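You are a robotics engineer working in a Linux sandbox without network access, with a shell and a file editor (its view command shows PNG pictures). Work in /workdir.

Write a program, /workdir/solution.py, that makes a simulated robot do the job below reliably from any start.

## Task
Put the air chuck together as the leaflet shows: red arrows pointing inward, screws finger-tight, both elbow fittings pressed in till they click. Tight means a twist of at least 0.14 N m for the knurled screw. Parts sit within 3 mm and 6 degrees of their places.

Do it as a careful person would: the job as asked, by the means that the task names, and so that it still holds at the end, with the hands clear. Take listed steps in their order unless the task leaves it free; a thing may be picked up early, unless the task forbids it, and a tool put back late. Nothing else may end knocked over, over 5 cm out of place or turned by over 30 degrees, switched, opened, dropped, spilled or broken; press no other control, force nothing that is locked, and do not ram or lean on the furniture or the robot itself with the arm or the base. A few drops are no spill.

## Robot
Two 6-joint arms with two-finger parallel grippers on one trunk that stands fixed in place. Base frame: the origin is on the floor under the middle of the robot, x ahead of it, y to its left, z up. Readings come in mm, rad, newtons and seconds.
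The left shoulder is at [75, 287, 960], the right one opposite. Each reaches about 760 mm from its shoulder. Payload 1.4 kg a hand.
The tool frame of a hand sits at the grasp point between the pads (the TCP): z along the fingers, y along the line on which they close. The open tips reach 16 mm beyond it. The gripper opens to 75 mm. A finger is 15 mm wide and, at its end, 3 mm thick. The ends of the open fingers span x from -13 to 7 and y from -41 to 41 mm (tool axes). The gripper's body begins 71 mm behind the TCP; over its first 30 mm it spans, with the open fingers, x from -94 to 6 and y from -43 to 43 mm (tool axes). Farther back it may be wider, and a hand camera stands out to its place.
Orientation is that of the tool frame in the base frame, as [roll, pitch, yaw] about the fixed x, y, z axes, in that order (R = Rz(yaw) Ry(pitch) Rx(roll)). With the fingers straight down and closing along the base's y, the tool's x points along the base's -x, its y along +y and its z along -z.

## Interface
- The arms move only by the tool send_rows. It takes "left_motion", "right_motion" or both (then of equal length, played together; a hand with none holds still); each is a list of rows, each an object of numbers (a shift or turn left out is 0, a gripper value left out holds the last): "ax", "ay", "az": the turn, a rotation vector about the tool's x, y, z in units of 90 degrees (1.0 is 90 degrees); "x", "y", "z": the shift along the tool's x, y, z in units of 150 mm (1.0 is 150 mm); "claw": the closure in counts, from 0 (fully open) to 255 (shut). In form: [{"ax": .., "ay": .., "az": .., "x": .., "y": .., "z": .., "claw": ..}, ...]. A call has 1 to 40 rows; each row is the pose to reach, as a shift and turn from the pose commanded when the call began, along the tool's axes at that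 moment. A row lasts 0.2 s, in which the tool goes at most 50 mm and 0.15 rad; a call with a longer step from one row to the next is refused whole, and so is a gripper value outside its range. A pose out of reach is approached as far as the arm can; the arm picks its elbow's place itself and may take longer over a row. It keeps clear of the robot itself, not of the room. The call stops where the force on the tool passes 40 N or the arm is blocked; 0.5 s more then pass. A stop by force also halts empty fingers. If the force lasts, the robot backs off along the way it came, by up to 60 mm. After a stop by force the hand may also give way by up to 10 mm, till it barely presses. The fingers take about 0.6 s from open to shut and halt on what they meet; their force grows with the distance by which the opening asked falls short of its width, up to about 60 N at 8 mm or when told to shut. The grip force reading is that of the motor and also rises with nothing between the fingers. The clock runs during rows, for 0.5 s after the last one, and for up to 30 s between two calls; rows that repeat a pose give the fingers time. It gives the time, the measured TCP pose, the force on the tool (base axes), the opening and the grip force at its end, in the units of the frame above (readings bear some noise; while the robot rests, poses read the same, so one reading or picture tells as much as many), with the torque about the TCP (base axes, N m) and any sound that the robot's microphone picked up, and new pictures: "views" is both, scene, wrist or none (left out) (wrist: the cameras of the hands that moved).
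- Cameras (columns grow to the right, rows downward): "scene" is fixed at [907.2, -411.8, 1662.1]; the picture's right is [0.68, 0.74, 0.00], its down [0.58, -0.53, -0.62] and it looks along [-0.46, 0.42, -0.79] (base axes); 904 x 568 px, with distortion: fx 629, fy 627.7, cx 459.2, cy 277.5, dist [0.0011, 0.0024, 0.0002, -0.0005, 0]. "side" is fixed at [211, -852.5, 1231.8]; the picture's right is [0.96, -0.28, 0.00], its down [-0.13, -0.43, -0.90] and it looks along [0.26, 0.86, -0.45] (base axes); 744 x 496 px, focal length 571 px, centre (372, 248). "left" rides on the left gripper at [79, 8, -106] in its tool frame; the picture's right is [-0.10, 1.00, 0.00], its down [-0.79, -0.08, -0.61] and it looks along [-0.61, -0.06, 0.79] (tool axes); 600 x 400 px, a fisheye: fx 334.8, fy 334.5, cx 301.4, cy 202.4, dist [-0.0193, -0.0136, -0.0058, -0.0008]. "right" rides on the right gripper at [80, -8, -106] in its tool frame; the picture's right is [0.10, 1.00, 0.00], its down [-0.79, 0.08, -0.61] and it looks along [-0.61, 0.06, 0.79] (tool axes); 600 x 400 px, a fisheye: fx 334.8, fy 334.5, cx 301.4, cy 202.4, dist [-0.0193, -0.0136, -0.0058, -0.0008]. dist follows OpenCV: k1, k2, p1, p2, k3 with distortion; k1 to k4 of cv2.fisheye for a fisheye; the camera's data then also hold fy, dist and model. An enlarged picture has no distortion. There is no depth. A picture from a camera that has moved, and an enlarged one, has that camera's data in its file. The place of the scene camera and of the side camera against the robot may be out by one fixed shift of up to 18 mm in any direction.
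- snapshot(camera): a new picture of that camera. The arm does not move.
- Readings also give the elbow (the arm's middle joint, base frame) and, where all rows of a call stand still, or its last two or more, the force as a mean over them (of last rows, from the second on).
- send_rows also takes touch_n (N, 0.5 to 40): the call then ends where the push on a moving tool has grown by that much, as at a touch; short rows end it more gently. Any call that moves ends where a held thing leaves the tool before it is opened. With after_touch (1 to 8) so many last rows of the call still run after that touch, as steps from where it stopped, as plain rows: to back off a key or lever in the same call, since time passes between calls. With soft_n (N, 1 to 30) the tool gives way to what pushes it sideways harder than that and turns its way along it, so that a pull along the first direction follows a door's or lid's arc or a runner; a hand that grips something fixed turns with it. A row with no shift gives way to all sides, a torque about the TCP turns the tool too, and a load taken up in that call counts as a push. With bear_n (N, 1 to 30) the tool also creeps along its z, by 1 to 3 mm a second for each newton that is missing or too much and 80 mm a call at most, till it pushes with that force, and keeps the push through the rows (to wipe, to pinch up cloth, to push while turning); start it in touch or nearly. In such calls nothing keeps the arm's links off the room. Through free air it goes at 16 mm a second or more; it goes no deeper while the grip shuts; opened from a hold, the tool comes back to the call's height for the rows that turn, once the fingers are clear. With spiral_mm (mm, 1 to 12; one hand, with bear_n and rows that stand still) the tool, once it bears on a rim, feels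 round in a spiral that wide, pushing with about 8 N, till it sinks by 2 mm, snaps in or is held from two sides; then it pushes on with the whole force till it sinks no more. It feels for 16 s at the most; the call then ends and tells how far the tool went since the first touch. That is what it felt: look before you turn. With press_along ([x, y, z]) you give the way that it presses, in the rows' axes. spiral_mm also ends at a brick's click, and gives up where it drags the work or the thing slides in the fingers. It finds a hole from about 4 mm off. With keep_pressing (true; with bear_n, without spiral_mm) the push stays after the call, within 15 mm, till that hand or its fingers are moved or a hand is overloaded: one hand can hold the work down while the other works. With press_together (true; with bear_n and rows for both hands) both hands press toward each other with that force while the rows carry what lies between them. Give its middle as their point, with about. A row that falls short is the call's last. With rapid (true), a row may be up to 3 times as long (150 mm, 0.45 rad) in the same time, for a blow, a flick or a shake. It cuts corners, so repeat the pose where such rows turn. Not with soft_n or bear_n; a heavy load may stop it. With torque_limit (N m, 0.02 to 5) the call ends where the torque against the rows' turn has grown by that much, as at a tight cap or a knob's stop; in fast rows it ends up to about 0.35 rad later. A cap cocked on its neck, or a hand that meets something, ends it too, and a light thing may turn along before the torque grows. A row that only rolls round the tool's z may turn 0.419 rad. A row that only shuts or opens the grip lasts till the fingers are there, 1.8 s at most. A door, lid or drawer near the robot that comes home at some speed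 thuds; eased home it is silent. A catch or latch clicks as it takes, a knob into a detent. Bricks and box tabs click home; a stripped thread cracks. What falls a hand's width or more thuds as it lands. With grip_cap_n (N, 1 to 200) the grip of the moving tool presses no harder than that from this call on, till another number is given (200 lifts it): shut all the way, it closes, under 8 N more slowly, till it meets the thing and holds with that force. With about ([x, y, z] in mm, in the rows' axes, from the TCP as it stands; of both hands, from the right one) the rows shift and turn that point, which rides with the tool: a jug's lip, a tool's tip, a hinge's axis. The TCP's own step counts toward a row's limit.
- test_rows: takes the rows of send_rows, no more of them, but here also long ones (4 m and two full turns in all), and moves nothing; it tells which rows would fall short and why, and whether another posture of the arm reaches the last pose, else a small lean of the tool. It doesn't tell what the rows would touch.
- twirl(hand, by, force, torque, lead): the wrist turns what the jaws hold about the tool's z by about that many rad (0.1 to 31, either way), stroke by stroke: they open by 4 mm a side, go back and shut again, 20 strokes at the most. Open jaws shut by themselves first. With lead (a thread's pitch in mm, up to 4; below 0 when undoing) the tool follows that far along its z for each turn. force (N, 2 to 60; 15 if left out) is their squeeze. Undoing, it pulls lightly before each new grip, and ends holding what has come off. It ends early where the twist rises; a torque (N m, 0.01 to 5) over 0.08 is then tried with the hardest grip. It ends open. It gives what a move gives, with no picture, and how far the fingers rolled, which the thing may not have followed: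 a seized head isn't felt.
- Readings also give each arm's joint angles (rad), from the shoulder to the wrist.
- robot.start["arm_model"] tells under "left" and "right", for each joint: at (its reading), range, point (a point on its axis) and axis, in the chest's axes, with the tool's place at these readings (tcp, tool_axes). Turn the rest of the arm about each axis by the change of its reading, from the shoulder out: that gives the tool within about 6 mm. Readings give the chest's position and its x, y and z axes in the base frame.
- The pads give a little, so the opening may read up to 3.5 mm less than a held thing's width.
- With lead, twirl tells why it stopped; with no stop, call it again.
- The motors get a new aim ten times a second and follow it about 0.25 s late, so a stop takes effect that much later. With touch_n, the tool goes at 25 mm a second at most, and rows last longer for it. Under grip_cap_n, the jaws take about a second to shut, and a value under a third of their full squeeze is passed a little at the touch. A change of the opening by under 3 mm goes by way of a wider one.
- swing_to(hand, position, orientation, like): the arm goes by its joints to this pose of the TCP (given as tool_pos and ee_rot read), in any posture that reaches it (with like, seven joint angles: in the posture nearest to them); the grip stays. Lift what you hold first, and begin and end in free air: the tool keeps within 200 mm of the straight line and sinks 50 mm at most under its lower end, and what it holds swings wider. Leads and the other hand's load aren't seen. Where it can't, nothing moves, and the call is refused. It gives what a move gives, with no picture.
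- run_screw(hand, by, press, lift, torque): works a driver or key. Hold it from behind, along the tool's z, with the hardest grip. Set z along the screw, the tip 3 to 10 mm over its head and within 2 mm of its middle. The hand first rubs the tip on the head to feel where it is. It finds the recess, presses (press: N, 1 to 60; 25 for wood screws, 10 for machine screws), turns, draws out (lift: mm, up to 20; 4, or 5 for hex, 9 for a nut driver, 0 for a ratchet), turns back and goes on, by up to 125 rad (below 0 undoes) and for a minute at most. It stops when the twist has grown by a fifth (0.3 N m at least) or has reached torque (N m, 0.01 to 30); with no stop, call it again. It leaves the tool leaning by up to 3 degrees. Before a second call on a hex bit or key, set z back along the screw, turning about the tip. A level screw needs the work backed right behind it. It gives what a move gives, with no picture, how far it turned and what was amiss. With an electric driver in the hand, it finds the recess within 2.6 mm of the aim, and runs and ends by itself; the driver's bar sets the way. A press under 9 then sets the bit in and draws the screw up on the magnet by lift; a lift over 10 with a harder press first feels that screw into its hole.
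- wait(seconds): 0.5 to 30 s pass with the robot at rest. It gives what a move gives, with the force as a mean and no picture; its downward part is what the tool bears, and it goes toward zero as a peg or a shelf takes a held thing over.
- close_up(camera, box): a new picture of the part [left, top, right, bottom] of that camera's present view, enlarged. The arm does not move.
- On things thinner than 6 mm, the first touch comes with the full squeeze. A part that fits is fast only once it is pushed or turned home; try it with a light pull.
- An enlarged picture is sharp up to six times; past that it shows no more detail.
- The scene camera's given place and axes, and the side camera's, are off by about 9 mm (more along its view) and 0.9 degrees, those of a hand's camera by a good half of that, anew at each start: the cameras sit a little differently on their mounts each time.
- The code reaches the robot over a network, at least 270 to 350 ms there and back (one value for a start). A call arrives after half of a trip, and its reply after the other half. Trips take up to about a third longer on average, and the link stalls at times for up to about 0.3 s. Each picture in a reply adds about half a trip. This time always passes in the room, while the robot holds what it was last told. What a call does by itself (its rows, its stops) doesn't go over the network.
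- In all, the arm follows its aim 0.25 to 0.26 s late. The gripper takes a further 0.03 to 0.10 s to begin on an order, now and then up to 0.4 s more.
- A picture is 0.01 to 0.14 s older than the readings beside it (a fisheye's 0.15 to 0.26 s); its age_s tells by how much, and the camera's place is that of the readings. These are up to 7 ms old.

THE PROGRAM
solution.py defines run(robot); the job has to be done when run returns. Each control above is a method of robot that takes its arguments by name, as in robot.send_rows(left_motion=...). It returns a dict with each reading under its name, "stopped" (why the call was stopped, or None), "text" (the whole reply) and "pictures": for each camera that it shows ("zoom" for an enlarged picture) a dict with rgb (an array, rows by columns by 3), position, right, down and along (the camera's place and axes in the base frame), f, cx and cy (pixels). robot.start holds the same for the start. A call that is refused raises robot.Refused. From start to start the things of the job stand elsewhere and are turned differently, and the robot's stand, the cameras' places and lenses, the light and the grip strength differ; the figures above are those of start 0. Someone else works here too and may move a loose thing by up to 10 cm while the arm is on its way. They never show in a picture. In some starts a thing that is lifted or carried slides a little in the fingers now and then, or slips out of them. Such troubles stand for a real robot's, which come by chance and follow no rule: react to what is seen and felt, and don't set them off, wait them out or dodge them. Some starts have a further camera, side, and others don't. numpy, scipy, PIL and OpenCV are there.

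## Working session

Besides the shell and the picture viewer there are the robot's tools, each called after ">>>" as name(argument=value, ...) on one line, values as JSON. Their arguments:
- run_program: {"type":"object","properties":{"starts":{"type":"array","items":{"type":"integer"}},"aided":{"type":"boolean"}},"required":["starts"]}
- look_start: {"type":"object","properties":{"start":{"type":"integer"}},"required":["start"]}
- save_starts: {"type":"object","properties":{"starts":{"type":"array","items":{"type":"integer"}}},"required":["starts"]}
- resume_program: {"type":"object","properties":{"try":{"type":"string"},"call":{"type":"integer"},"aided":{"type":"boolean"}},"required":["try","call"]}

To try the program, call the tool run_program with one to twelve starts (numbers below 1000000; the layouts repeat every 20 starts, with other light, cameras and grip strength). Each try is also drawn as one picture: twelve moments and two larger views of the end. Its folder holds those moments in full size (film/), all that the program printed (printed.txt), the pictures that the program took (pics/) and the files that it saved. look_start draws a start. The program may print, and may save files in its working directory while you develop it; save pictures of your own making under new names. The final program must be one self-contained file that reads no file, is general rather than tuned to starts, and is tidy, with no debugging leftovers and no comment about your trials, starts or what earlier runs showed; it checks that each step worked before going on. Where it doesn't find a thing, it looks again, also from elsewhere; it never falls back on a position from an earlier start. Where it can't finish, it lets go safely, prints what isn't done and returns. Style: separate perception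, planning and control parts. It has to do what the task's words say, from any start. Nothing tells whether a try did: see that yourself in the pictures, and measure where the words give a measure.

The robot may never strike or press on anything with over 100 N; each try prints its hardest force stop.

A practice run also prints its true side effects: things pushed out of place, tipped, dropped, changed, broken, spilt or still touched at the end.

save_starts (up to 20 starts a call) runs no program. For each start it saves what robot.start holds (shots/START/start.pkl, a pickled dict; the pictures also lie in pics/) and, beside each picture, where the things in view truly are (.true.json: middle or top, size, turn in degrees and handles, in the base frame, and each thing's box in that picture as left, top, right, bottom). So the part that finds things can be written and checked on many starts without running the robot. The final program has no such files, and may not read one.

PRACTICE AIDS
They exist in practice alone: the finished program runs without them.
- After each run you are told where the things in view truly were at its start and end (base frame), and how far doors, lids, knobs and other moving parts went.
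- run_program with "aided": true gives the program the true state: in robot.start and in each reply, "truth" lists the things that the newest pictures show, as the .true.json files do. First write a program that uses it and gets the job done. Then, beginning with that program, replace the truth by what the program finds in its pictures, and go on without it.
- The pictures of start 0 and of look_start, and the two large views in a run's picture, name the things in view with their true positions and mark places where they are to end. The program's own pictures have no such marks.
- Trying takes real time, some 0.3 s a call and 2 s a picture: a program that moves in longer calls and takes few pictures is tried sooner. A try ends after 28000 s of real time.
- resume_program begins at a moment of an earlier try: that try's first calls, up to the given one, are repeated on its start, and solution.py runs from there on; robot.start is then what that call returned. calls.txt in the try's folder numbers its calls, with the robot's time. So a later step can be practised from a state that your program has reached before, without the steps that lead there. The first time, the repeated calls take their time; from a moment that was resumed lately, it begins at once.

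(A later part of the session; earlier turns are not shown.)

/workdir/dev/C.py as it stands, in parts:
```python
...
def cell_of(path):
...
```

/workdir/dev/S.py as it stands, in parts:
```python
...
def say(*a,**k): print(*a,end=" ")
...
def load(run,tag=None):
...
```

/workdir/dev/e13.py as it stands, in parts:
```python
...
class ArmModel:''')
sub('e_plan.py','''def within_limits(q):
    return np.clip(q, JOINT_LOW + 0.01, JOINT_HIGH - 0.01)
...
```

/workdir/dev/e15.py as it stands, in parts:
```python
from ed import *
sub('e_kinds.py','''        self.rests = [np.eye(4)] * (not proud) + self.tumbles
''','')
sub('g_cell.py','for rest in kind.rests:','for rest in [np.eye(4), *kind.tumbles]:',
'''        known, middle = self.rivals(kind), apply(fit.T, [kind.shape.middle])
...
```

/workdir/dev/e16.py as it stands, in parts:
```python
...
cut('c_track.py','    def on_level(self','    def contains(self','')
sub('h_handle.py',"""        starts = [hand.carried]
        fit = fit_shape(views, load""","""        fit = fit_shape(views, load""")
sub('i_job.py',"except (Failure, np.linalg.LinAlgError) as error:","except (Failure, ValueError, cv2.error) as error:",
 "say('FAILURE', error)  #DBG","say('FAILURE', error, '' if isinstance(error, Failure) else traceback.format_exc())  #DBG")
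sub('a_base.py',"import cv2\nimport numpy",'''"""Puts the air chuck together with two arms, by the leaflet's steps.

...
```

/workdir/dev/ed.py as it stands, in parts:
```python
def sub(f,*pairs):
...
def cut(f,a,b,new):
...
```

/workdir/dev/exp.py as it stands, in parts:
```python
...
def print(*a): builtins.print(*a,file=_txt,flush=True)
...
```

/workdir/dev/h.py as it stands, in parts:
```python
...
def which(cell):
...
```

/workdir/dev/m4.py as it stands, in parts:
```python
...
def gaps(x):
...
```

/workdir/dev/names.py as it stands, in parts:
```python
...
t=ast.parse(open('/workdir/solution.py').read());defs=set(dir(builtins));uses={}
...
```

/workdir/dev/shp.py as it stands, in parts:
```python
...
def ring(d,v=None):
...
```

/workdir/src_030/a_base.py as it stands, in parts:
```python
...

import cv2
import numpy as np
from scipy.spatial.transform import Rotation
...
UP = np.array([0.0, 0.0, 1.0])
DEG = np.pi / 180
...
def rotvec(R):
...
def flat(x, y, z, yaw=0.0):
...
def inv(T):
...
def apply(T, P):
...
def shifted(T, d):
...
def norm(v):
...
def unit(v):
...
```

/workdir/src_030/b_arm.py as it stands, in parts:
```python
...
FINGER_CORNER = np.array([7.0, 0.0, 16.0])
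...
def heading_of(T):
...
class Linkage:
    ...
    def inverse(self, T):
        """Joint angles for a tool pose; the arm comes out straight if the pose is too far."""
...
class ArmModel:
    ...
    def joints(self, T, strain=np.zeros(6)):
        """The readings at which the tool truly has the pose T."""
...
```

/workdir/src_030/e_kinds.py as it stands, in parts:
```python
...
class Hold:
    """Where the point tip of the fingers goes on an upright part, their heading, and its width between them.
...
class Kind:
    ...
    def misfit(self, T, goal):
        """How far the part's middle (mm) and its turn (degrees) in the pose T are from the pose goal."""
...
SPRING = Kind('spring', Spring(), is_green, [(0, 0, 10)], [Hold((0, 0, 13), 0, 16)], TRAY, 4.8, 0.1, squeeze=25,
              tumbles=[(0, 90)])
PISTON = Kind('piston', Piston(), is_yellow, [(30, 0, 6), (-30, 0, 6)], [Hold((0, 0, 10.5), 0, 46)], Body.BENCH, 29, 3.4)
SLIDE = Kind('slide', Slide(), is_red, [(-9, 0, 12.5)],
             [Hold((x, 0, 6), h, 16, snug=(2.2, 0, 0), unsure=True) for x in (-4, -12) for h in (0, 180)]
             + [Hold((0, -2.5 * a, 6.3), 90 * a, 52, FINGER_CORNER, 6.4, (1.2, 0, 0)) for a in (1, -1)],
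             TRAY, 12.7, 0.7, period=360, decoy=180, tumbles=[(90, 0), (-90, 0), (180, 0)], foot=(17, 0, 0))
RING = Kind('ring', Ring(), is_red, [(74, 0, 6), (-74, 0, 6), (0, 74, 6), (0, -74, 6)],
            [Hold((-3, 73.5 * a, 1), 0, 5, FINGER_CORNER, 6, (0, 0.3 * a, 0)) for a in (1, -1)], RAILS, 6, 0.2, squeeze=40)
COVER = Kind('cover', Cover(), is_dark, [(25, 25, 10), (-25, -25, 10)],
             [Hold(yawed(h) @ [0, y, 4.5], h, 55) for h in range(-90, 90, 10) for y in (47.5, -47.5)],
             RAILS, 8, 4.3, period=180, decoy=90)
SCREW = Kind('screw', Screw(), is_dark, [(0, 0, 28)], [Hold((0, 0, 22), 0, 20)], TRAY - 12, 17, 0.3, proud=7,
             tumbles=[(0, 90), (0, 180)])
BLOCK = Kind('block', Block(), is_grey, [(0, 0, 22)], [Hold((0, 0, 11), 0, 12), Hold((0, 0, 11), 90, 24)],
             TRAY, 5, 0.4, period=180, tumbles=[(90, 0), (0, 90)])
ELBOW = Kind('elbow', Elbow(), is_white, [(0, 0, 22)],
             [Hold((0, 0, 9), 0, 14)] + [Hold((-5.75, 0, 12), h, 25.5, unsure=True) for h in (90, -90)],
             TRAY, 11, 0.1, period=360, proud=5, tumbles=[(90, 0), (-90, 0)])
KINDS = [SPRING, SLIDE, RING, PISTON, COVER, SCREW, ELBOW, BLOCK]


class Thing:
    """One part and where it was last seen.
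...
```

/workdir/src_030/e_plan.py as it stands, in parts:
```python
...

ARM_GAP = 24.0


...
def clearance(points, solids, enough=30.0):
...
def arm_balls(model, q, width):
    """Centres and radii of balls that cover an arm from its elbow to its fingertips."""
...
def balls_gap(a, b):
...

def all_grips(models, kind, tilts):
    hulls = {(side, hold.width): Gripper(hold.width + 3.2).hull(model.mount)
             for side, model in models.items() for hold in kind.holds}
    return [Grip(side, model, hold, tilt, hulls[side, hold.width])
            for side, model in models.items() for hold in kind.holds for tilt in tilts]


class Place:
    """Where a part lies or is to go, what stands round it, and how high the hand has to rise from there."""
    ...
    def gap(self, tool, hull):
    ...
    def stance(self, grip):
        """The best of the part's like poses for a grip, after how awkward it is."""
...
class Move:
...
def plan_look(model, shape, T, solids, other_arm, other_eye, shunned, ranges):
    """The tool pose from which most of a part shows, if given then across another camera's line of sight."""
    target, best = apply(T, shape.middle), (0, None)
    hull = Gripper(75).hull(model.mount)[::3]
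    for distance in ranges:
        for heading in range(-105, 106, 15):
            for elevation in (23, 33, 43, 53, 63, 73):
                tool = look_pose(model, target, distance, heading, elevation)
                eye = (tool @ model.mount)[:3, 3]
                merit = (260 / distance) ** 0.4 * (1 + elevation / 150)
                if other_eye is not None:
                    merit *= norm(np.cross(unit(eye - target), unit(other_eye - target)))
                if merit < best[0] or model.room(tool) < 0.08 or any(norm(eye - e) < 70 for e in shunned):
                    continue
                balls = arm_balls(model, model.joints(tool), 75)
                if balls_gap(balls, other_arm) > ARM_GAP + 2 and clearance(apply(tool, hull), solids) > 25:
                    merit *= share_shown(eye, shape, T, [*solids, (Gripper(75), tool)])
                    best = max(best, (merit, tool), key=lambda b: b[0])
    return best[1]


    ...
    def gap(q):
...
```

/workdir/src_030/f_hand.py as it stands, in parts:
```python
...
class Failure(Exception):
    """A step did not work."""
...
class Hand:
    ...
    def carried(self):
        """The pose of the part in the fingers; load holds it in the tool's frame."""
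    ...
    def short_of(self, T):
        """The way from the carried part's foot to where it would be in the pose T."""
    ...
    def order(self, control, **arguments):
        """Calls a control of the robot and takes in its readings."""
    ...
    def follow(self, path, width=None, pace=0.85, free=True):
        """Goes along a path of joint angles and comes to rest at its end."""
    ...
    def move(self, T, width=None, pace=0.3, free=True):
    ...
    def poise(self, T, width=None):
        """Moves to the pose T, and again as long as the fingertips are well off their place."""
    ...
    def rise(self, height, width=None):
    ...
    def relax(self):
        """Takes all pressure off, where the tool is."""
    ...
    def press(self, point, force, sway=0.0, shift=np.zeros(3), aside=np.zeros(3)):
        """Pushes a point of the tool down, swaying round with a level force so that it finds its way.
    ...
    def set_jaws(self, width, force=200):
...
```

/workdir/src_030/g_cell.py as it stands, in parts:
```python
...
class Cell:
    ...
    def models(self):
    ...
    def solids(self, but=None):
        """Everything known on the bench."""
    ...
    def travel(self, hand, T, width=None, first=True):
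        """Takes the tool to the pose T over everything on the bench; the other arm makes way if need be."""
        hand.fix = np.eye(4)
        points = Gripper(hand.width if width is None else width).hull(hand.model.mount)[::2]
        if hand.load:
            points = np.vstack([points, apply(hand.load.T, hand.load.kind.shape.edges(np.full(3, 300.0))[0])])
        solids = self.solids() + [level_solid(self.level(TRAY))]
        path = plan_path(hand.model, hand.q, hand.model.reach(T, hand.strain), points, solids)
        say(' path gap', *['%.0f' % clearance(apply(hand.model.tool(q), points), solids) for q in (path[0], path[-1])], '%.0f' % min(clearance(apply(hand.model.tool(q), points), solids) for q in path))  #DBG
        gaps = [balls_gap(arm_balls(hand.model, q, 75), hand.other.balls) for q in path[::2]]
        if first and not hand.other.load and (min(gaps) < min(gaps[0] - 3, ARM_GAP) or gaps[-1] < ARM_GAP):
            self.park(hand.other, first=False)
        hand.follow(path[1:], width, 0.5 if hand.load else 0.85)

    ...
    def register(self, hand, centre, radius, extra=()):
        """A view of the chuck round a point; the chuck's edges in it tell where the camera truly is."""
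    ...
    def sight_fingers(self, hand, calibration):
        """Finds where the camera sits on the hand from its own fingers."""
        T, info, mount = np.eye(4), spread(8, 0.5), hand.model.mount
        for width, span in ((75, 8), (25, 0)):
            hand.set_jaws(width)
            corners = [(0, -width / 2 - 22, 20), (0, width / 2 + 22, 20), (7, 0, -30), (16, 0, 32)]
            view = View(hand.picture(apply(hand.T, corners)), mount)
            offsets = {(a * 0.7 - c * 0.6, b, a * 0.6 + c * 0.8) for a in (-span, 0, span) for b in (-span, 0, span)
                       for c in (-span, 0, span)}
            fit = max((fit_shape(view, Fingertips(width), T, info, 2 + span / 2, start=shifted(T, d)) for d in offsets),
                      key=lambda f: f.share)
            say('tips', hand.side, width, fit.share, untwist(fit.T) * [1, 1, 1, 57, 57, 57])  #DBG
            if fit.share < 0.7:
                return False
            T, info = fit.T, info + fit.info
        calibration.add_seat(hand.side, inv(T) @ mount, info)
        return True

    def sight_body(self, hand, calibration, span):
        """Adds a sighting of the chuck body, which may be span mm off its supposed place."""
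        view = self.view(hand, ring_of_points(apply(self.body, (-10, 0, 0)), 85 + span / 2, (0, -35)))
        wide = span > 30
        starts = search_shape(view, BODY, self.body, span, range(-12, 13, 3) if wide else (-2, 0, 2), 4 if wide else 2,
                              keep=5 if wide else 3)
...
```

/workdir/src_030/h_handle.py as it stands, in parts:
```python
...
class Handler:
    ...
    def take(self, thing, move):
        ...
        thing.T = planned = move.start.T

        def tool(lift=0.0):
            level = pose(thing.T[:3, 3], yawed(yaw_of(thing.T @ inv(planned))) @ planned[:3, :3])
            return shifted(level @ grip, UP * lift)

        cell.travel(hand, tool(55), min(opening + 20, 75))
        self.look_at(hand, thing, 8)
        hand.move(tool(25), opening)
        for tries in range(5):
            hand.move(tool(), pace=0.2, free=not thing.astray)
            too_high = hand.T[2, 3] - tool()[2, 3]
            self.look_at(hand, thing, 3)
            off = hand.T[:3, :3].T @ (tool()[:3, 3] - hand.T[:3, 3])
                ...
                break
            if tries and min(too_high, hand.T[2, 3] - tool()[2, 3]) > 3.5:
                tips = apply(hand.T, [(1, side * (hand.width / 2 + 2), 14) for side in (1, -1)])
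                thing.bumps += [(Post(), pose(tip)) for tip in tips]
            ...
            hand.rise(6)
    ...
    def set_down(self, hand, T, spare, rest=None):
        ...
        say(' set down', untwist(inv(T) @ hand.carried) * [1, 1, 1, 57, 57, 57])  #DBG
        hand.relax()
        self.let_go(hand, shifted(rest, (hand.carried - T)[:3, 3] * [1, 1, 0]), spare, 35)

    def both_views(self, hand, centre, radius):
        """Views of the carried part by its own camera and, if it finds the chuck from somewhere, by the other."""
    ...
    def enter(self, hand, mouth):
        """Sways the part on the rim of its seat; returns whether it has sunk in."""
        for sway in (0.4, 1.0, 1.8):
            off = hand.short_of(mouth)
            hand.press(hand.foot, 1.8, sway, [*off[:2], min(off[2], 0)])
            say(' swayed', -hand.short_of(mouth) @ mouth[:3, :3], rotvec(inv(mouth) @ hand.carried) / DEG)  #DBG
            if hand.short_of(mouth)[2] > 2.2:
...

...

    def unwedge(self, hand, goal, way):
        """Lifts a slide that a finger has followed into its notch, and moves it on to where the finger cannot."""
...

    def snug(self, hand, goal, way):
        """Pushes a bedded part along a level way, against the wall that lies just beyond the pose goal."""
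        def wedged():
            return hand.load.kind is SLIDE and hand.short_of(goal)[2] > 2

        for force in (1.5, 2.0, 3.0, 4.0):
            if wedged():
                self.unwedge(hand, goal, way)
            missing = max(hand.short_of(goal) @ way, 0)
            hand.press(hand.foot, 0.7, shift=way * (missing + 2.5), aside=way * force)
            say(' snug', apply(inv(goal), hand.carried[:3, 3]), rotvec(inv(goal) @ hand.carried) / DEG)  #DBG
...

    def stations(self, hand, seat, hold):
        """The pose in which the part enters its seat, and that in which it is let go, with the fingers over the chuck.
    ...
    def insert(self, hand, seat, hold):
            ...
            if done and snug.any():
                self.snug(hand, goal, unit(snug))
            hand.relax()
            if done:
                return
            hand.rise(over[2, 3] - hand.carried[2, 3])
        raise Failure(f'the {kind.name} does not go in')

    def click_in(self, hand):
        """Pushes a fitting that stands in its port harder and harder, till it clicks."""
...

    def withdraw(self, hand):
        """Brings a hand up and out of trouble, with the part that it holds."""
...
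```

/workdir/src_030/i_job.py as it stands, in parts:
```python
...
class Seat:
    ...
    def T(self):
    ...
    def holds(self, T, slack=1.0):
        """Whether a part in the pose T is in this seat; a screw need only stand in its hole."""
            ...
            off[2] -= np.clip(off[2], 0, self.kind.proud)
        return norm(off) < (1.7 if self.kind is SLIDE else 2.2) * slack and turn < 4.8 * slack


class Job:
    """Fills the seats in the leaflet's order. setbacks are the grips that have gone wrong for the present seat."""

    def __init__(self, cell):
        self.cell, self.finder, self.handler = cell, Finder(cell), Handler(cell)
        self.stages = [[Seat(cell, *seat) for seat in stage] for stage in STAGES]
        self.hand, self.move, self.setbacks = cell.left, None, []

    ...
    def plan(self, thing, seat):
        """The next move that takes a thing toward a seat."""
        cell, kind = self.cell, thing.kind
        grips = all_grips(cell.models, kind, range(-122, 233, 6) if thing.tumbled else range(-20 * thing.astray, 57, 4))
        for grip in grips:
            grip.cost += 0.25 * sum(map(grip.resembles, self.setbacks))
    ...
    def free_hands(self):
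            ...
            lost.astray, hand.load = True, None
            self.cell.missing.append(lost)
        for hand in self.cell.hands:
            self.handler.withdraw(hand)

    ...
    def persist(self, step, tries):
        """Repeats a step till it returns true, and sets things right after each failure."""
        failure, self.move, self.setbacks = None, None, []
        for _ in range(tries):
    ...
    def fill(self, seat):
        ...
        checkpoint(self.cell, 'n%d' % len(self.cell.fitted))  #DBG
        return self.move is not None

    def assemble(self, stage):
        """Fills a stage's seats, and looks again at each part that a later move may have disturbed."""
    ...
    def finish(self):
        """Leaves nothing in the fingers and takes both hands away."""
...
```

```bash
cd /workdir; cat > dev/e17.py <<'EOF'
from ed import *
# --- slides: no unwedging; a slide that lies short in its notch is pushed home
cut('h_handle.py','    def unwedge(self','    def stations(self','''    def snug(self, hand, goal, way):
        """Pushes a bedded part along a level way, against the wall that lies just beyond the pose goal."""
        for force in (1.5, 2.0, 3.0):
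            missing = max(hand.short_of(goal) @ way, 0)
            hand.press(hand.foot, 0.7, shift=way * (missing + 2.5), aside=way * force)
            say(' snug', apply(inv(goal), hand.carried[:3, 3]), rotvec(inv(goal) @ hand.carried) / DEG)  #DBG
            if hand.short_of(goal) @ way < 0:
                return

''')
sub('h_handle.py',
'''            hand.relax()
            if done:
                return
            hand.rise(over''','''            hand.relax()
            if done and hand.short_of(goal)[2] > -4 - kind.proud:
                return
            hand.rise(over''',
'''    def click_in(self, hand):''','''    def push_home(self, thing, seat):
        """Takes a slide to the end of its notch: the fingers close lightly on its inner end and the chuck's outer wall."""
        cell = self.cell
        between = shifted(seat, (thing.T - seat)[:3, 3] / 2)
        place = Place(SLIDE, between, cell.solids(), 25)
        grip = min(all_grips(cell.models, OVER_WALL, range(16, 57, 4)), key=lambda g: g.cost + place.stance(g)[0])
        hand, tool = cell.hand(grip.side), between @ grip.T
        say('PUSH', grip.side, grip.tilt, place.stance(grip)[0], (thing.T - seat)[:3, 3])  #DBG
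        if place.stance(grip)[1] is None:
            raise Failure('there is no room to push the slide')
        cell.travel(hand, shifted(tool, UP * 22), 75)
        cell.register(hand, thing.middle, 65, [thing.solid])
        hand.poise(tool)
        hand.set_jaws(0, 10)
        say(' pushed', hand.width, apply(inv(tool), hand.T[:3, 3]))  #DBG
        hand.set_jaws(75)
        hand.rise(35)
        thing.T = seat
        return hand

    def click_in(self, hand):''',
'''        """Sways the part on the rim of its seat; returns whether it has sunk in."""
        for sway in (0.4, 1.0, 1.8):
            off = hand.short_of(mouth)
            hand.press(hand.foot, 1.8, sway, [*off[:2], min(off[2], 0)])
''','''        """Sways the part on the rim of its seat, with a pull that grows as it strays; returns whether it has sunk in."""
        pull = np.zeros(3)
        for sway in (0.4, 1.0, 1.3, 1.7):
            off = hand.short_of(mouth)
            pull[:2] += np.clip(0.25 * off[:2], -0.7, 0.7)
            hand.press(hand.foot, 1.8, sway, [*off[:2], min(off[2], 0)], pull)
''',
'''        hand.move(tool(25), opening)
        for tries''','''        hand.move(tool(25), opening)
        held_up = 0
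        for tries''',
'''            if tries and min(too_high, hand.T[2, 3] - tool()[2, 3]) > 3.5:
''','''            held_up = held_up + 1 if min(too_high, hand.T[2, 3] - tool()[2, 3]) > 3.5 else 0
            if held_up > 1:
''',
'''    def withdraw(self, hand):''','''    def part_hands(self):
        """Draws the idle hand back where the two are so close that it may keep the other from moving."""
        hand = max(self.cell.hands, key=lambda h: (not h.load, h.T[2, 3]))
        for back, aside, up in ((-15, 45, 25), (0, 15, 45), (-40, 35, 0)):
            if balls_gap(hand.balls, hand.other.balls) < ARM_ROOM:
                say(' PART', hand.side, balls_gap(hand.balls, hand.other.balls))  #DBG
                with suppress(Stopped):
                    hand.move(shifted(hand.T, (back, aside * hand.linkage.sign, up)), free=False)

    def withdraw(self, hand):''')
sub('a_base.py','import cv2\nimport numpy','from contextlib import suppress\n\nimport cv2\nimport numpy')
sub('e_kinds.py','''KINDS = [SPRING, SLIDE, RING, PISTON, COVER, SCREW, ELBOW, BLOCK]
''','''KINDS = [SPRING, SLIDE, RING, PISTON, COVER, SCREW, ELBOW, BLOCK]
# Wide open fingers astride a seated slide, the wall beyond it and the ring.
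OVER_WALL = [Hold((4.3, -2.5 * a, 6.3), 90 * a, 71.8, FINGER_CORNER) for a in (1, -1)]
''')
sub('e_plan.py','ARM_GAP = 24.0\n','''# The arms keep the gap between them at the least; with less than the room, the robot may refuse to move them.
ARM_GAP, ARM_ROOM = 26.0, 48.0
''',
'def all_grips(models, kind, tilts):','def all_grips(models, holds, tilts):',
'''             for side, model in models.items() for hold in kind.holds}''','''             for side, model in models.items() for hold in holds}''',
'''            for side, model in models.items() for hold in kind.holds for tilt in tilts]''','''            for side, model in models.items() for hold in holds for tilt in tilts]''',
'''                balls = arm_balls(model, model.joints(tool), 75)
                if balls_gap(balls, other_arm) > ARM_GAP + 2 and clearance(apply(tool, hull), solids) > 25:
                    merit *= share_shown''','''                gap = balls_gap(arm_balls(model, model.joints(tool), 75), other_arm)
                if gap > ARM_GAP and clearance(apply(tool, hull), solids) > 25:
                    merit *= np.interp(gap, [ARM_GAP, ARM_ROOM], [0.8, 1])
                    merit *= share_shown''')
sub('g_cell.py','(min(gaps) < min(gaps[0] - 3, ARM_GAP) or gaps[-1] < ARM_GAP)','(min(gaps) < min(gaps[0] - 3, ARM_ROOM) or gaps[-1] < ARM_ROOM)')
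sub('i_job.py','''        return norm(off) < (1.7 if self.kind is SLIDE else 2.2) * slack and turn < 4.8 * slack
''','''        return norm(off) < (1.4 if self.kind is SLIDE else 2.2) * slack and turn < 4.8 * slack

    def holds_short(self, T):
        """Whether a part in the pose T is a slide that lies in this notch, but too far in."""
        short = -self.kind.misfit(T, self.T)[0][0]
        return self.kind is SLIDE and 0 < short < 9 and self.holds(T @ flat(short, 0, 0), 1.4)
''',
'''    """Fills the seats in the leaflet's order. setbacks are the grips that have gone wrong for the present seat."""
''','''    """Fills the seats in the leaflet's order.

    For the present seat, setbacks are the grips that have gone wrong, and pushes is how often a slide has been pushed.
    """
''',
'self.hand, self.move, self.setbacks = cell.left, None, []','self.hand, self.move, self.setbacks, self.pushes = cell.left, None, [], 0',
'''        grips = all_grips(cell.models, kind, range(-122, 233, 6) if thing.tumbled else range(-20 * thing.astray, 57, 4))
''','''        tilts = range(-122, 233, 6) if thing.tumbled else range(-20 * thing.astray, 57, 4)
        grips = all_grips(cell.models, kind.holds, tilts)
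''',
'''                return True
            self.move = self.plan(thing, seat)
''','''                return True
            if seat.holds_short(thing.T) and self.pushes < 3:
                self.pushes += 1
                self.hand = self.handler.push_home(thing, seat.T)
                return False
            self.move = self.plan(thing, seat)
''',
'''            self.cell.missing.append(lost)
        for hand''','''            self.cell.missing.append(lost)
        self.handler.part_hands()
        for hand''',
'failure, self.move, self.setbacks = None, None, []','failure, self.move, self.setbacks, self.pushes = None, None, [], 0',
'return self.move is not None','return bool(self.move or self.pushes)')
EOF
cd dev; python e17.py; cd ..; python dev/build.py dev/x11.py; python dev/names.py; grep -n "all_grips" dev/*.py | grep -v "^dev/e" | head -3
cat > dev/m6.py <<'EOF'
from C import *
for cp in ('030_start183/cp_n5.pkl','030_start196/cp_n6.pkl','030_start189/cp_n7.pkl','030_start186/cp_n7.pkl'):
    c=cell_of(cp);J=Job(c)
    for seat in J.stages[2][:2]:
        th=[t for t in c.fitted if t.kind is SLIDE and seat.holds(t.T)]
        if not th: continue
        th=th[0]
        for d in (2,8):
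            th.T=seat.T@flat(-d,.3,0,1);between=shifted(seat.T,(th.T-seat.T)[:3,3]/2);place=Place(SLIDE,between,c.solids(),25)
            g=min(all_grips(c.models,OVER_WALL,range(16,57,4)),key=lambda g:g.cost+place.stance(g)[0]);tool=between@g.T
            print(cp,seat.place[1,3],d,seat.holds_short(th.T),g.side,g.tilt,round(heading_of(tool)),'cost %.2f gap %.1f'%(place.stance(g)[0],place.gap(tool,g.hull)),apply(inv(c.body)@tool,[(7,37.5,16),(7,-37.5,16)]).round(1).tolist())
        th.T=seat.T
EOF
cd dev; python m6.py
```

```text
2739 lines
undefined {}
unused ['job_of', 'which']
dev/a4.py:6:for g in all_grips(M,RING,range(0,45,8)):
dev/f1.py:5:kind=SLIDE;grips=all_grips(cell.models,kind,range(-44,245,6))
dev/f3.py:4:for g in all_grips(cell.models,SPRING,range(16,61,4)):
030_start183/cp_n5.pkl 41.3 2 True left 40 -3 cost 0.10 gap 6.0 [[-2.6, 82.1, -6.4], [-2.6, 7.1, -6.4]]
030_start183/cp_n5.pkl 41.3 8 True left 40 -3 cost 0.49 gap 3.1 [[-2.6, 79.1, -6.4], [-2.6, 4.1, -6.4]]
030_start196/cp_n6.pkl 41.3 2 True left 40 -3 cost 0.11 gap 6.0 [[-2.6, 82.1, -6.4], [-2.6, 7.1, -6.4]]
030_start196/cp_n6.pkl 41.3 8 True left 40 -3 cost 0.50 gap 3.1 [[-2.6, 79.1, -6.4], [-2.6, 4.1, -6.4]]
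030_start196/cp_n6.pkl -41.3 2 True right 32 -3 cost 0.12 gap 6.1 [[-2.3, -7.1, -6.4], [-2.3, -82.1, -6.4]]
030_start196/cp_n6.pkl -41.3 8 True right 36 -3 cost 0.47 gap 3.1 [[-2.3, -4.1, -6.4], [-2.3, -79.1, -6.4]]
030_start189/cp_n7.pkl 41.3 2 True left 32 1 cost 0.11 gap 6.1 [[-2.6, 82.1, -6.4], [-2.6, 7.1, -6.4]]
030_start189/cp_n7.pkl 41.3 8 True left 32 1 cost 0.50 gap 3.1 [[-2.6, 79.1, -6.4], [-2.6, 4.1, -6.4]]
030_start189/cp_n7.pkl -41.3 2 True right 36 1 cost 0.10 gap 6.1 [[-2.4, -7.1, -6.4], [-2.4, -82.1, -6.4]]
030_start189/cp_n7.pkl -41.3 8 True right 36 1 cost 0.48 gap 3.1 [[-2.4, -4.1, -6.4], [-2.4, -79.1, -6.4]]
030_start186/cp_n7.pkl 41.3 2 True left 36 0 cost 0.10 gap 6.1 [[-2.6, 82.1, -6.4], [-2.6, 7.1, -6.4]]
030_start186/cp_n7.pkl 41.3 8 True left 36 0 cost 0.49 gap 3.1 [[-2.6, 79.1, -6.4], [-2.6, 4.1, -6.4]]
030_start186/cp_n7.pkl -41.3 2 True right 36 0 cost 0.09 gap 6.1 [[-2.3, -7.1, -6.4], [-2.3, -82.1, -6.4]]
030_start186/cp_n7.pkl -41.3 8 True right 36 0 cost 0.48 gap 3.1 [[-2.3, -4.1, -6.4], [-2.3, -79.1, -6.4]]
```

```bash
cd /workdir; cat > dev/e18.py <<'EOF'
from ed import *
sub('h_handle.py','''                self.snug(hand, goal, unit(snug))
            hand.relax()
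            if done and hand.short_of(goal)[2] > -4 - kind.proud:
''','''                self.snug(hand, goal, unit(snug))
                done = hand.short_of(goal)[2] > -4
            hand.relax()
            if done:
''')
EOF
cd dev; python e18.py; cat > m7.py <<'EOF'
from C import *
import re
D=pickle.load(open('/workdir/runs/031_start187/probe.pkl','rb'))
c=cell_of('030_start187/cp_n16.pkl')
for h in c.hands: h.model.values[:6]=0
out=[]
for d in D:
    m=re.search(r'row (\d+): the arm would meet the other arm',d['text'])
    if m and int(m[1])>1:
        k=int(m[1])-1;q=c.right.linkage.inverse(d['P'][k])
        g=balls_gap(arm_balls(c.left.model,d['l'],75),arm_balls(c.right.model,q,75))
        if g>14 and min(p[2,3] for p in d['P'][:k+4])>845: out.append([d['l'].round(3).tolist(),[c.right.linkage.inverse(p).round(3).tolist() for p in d['P'][:k+4:3]+[d['P'][min(k+3,37)]]]])
print(len(out))
open('x15.py','w').write('MEET=%r\n'%out+'''LIMIT=4000
def exp(cell):
    J=Job(cell);J.persist(J.prepare,3);n=which(cell);rng=np.random.default_rng(n);count=[0]
    insert,inspect=Handler.insert,Handler.inspect
    def short_insert(self,hand,seat,hold):
        if hand.load.kind is SLIDE and count[0]<2:
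            count[0]+=1;d=rng.choice([0,2,3,4,6]);say('SHORT',d);seat=seat@flat(-d,0,0)
        insert(self,hand,seat,hold)
    def blind(self,hand,thing):
        T=inspect(self,hand,thing)
        if thing.kind is SLIDE and thing.T[1,3]<0 and n%2 and count[0]==2: count[0]+=1;say('BLIND');return thing.T
        return T
    Handler.insert,Handler.inspect=short_insert,blind
    for st in J.stages[:3]: J.assemble(st)
    J.finish();say('MEETING');l,r=cell.hands
    for k in rng.permutation(len(MEET))[:4]:
        ql,path=MEET[k]
        l.follow([np.array(ql)],75)
        try: r.follow(np.array(path),75);say('MEET not blocked')
        except Stopped as e: say('MEET blocked',balls_gap(l.balls,r.balls))
        for t in range(3):
            try: J.finish();say('MEET clear after',t);break
            except Failure as e: say('MEET finish failed',e)
''')
EOF
python m7.py; cd ..; python dev/build.py dev/x15.py; python dev/names.py
```

```text
15
2761 lines
undefined {}
unused ['job_of']
```

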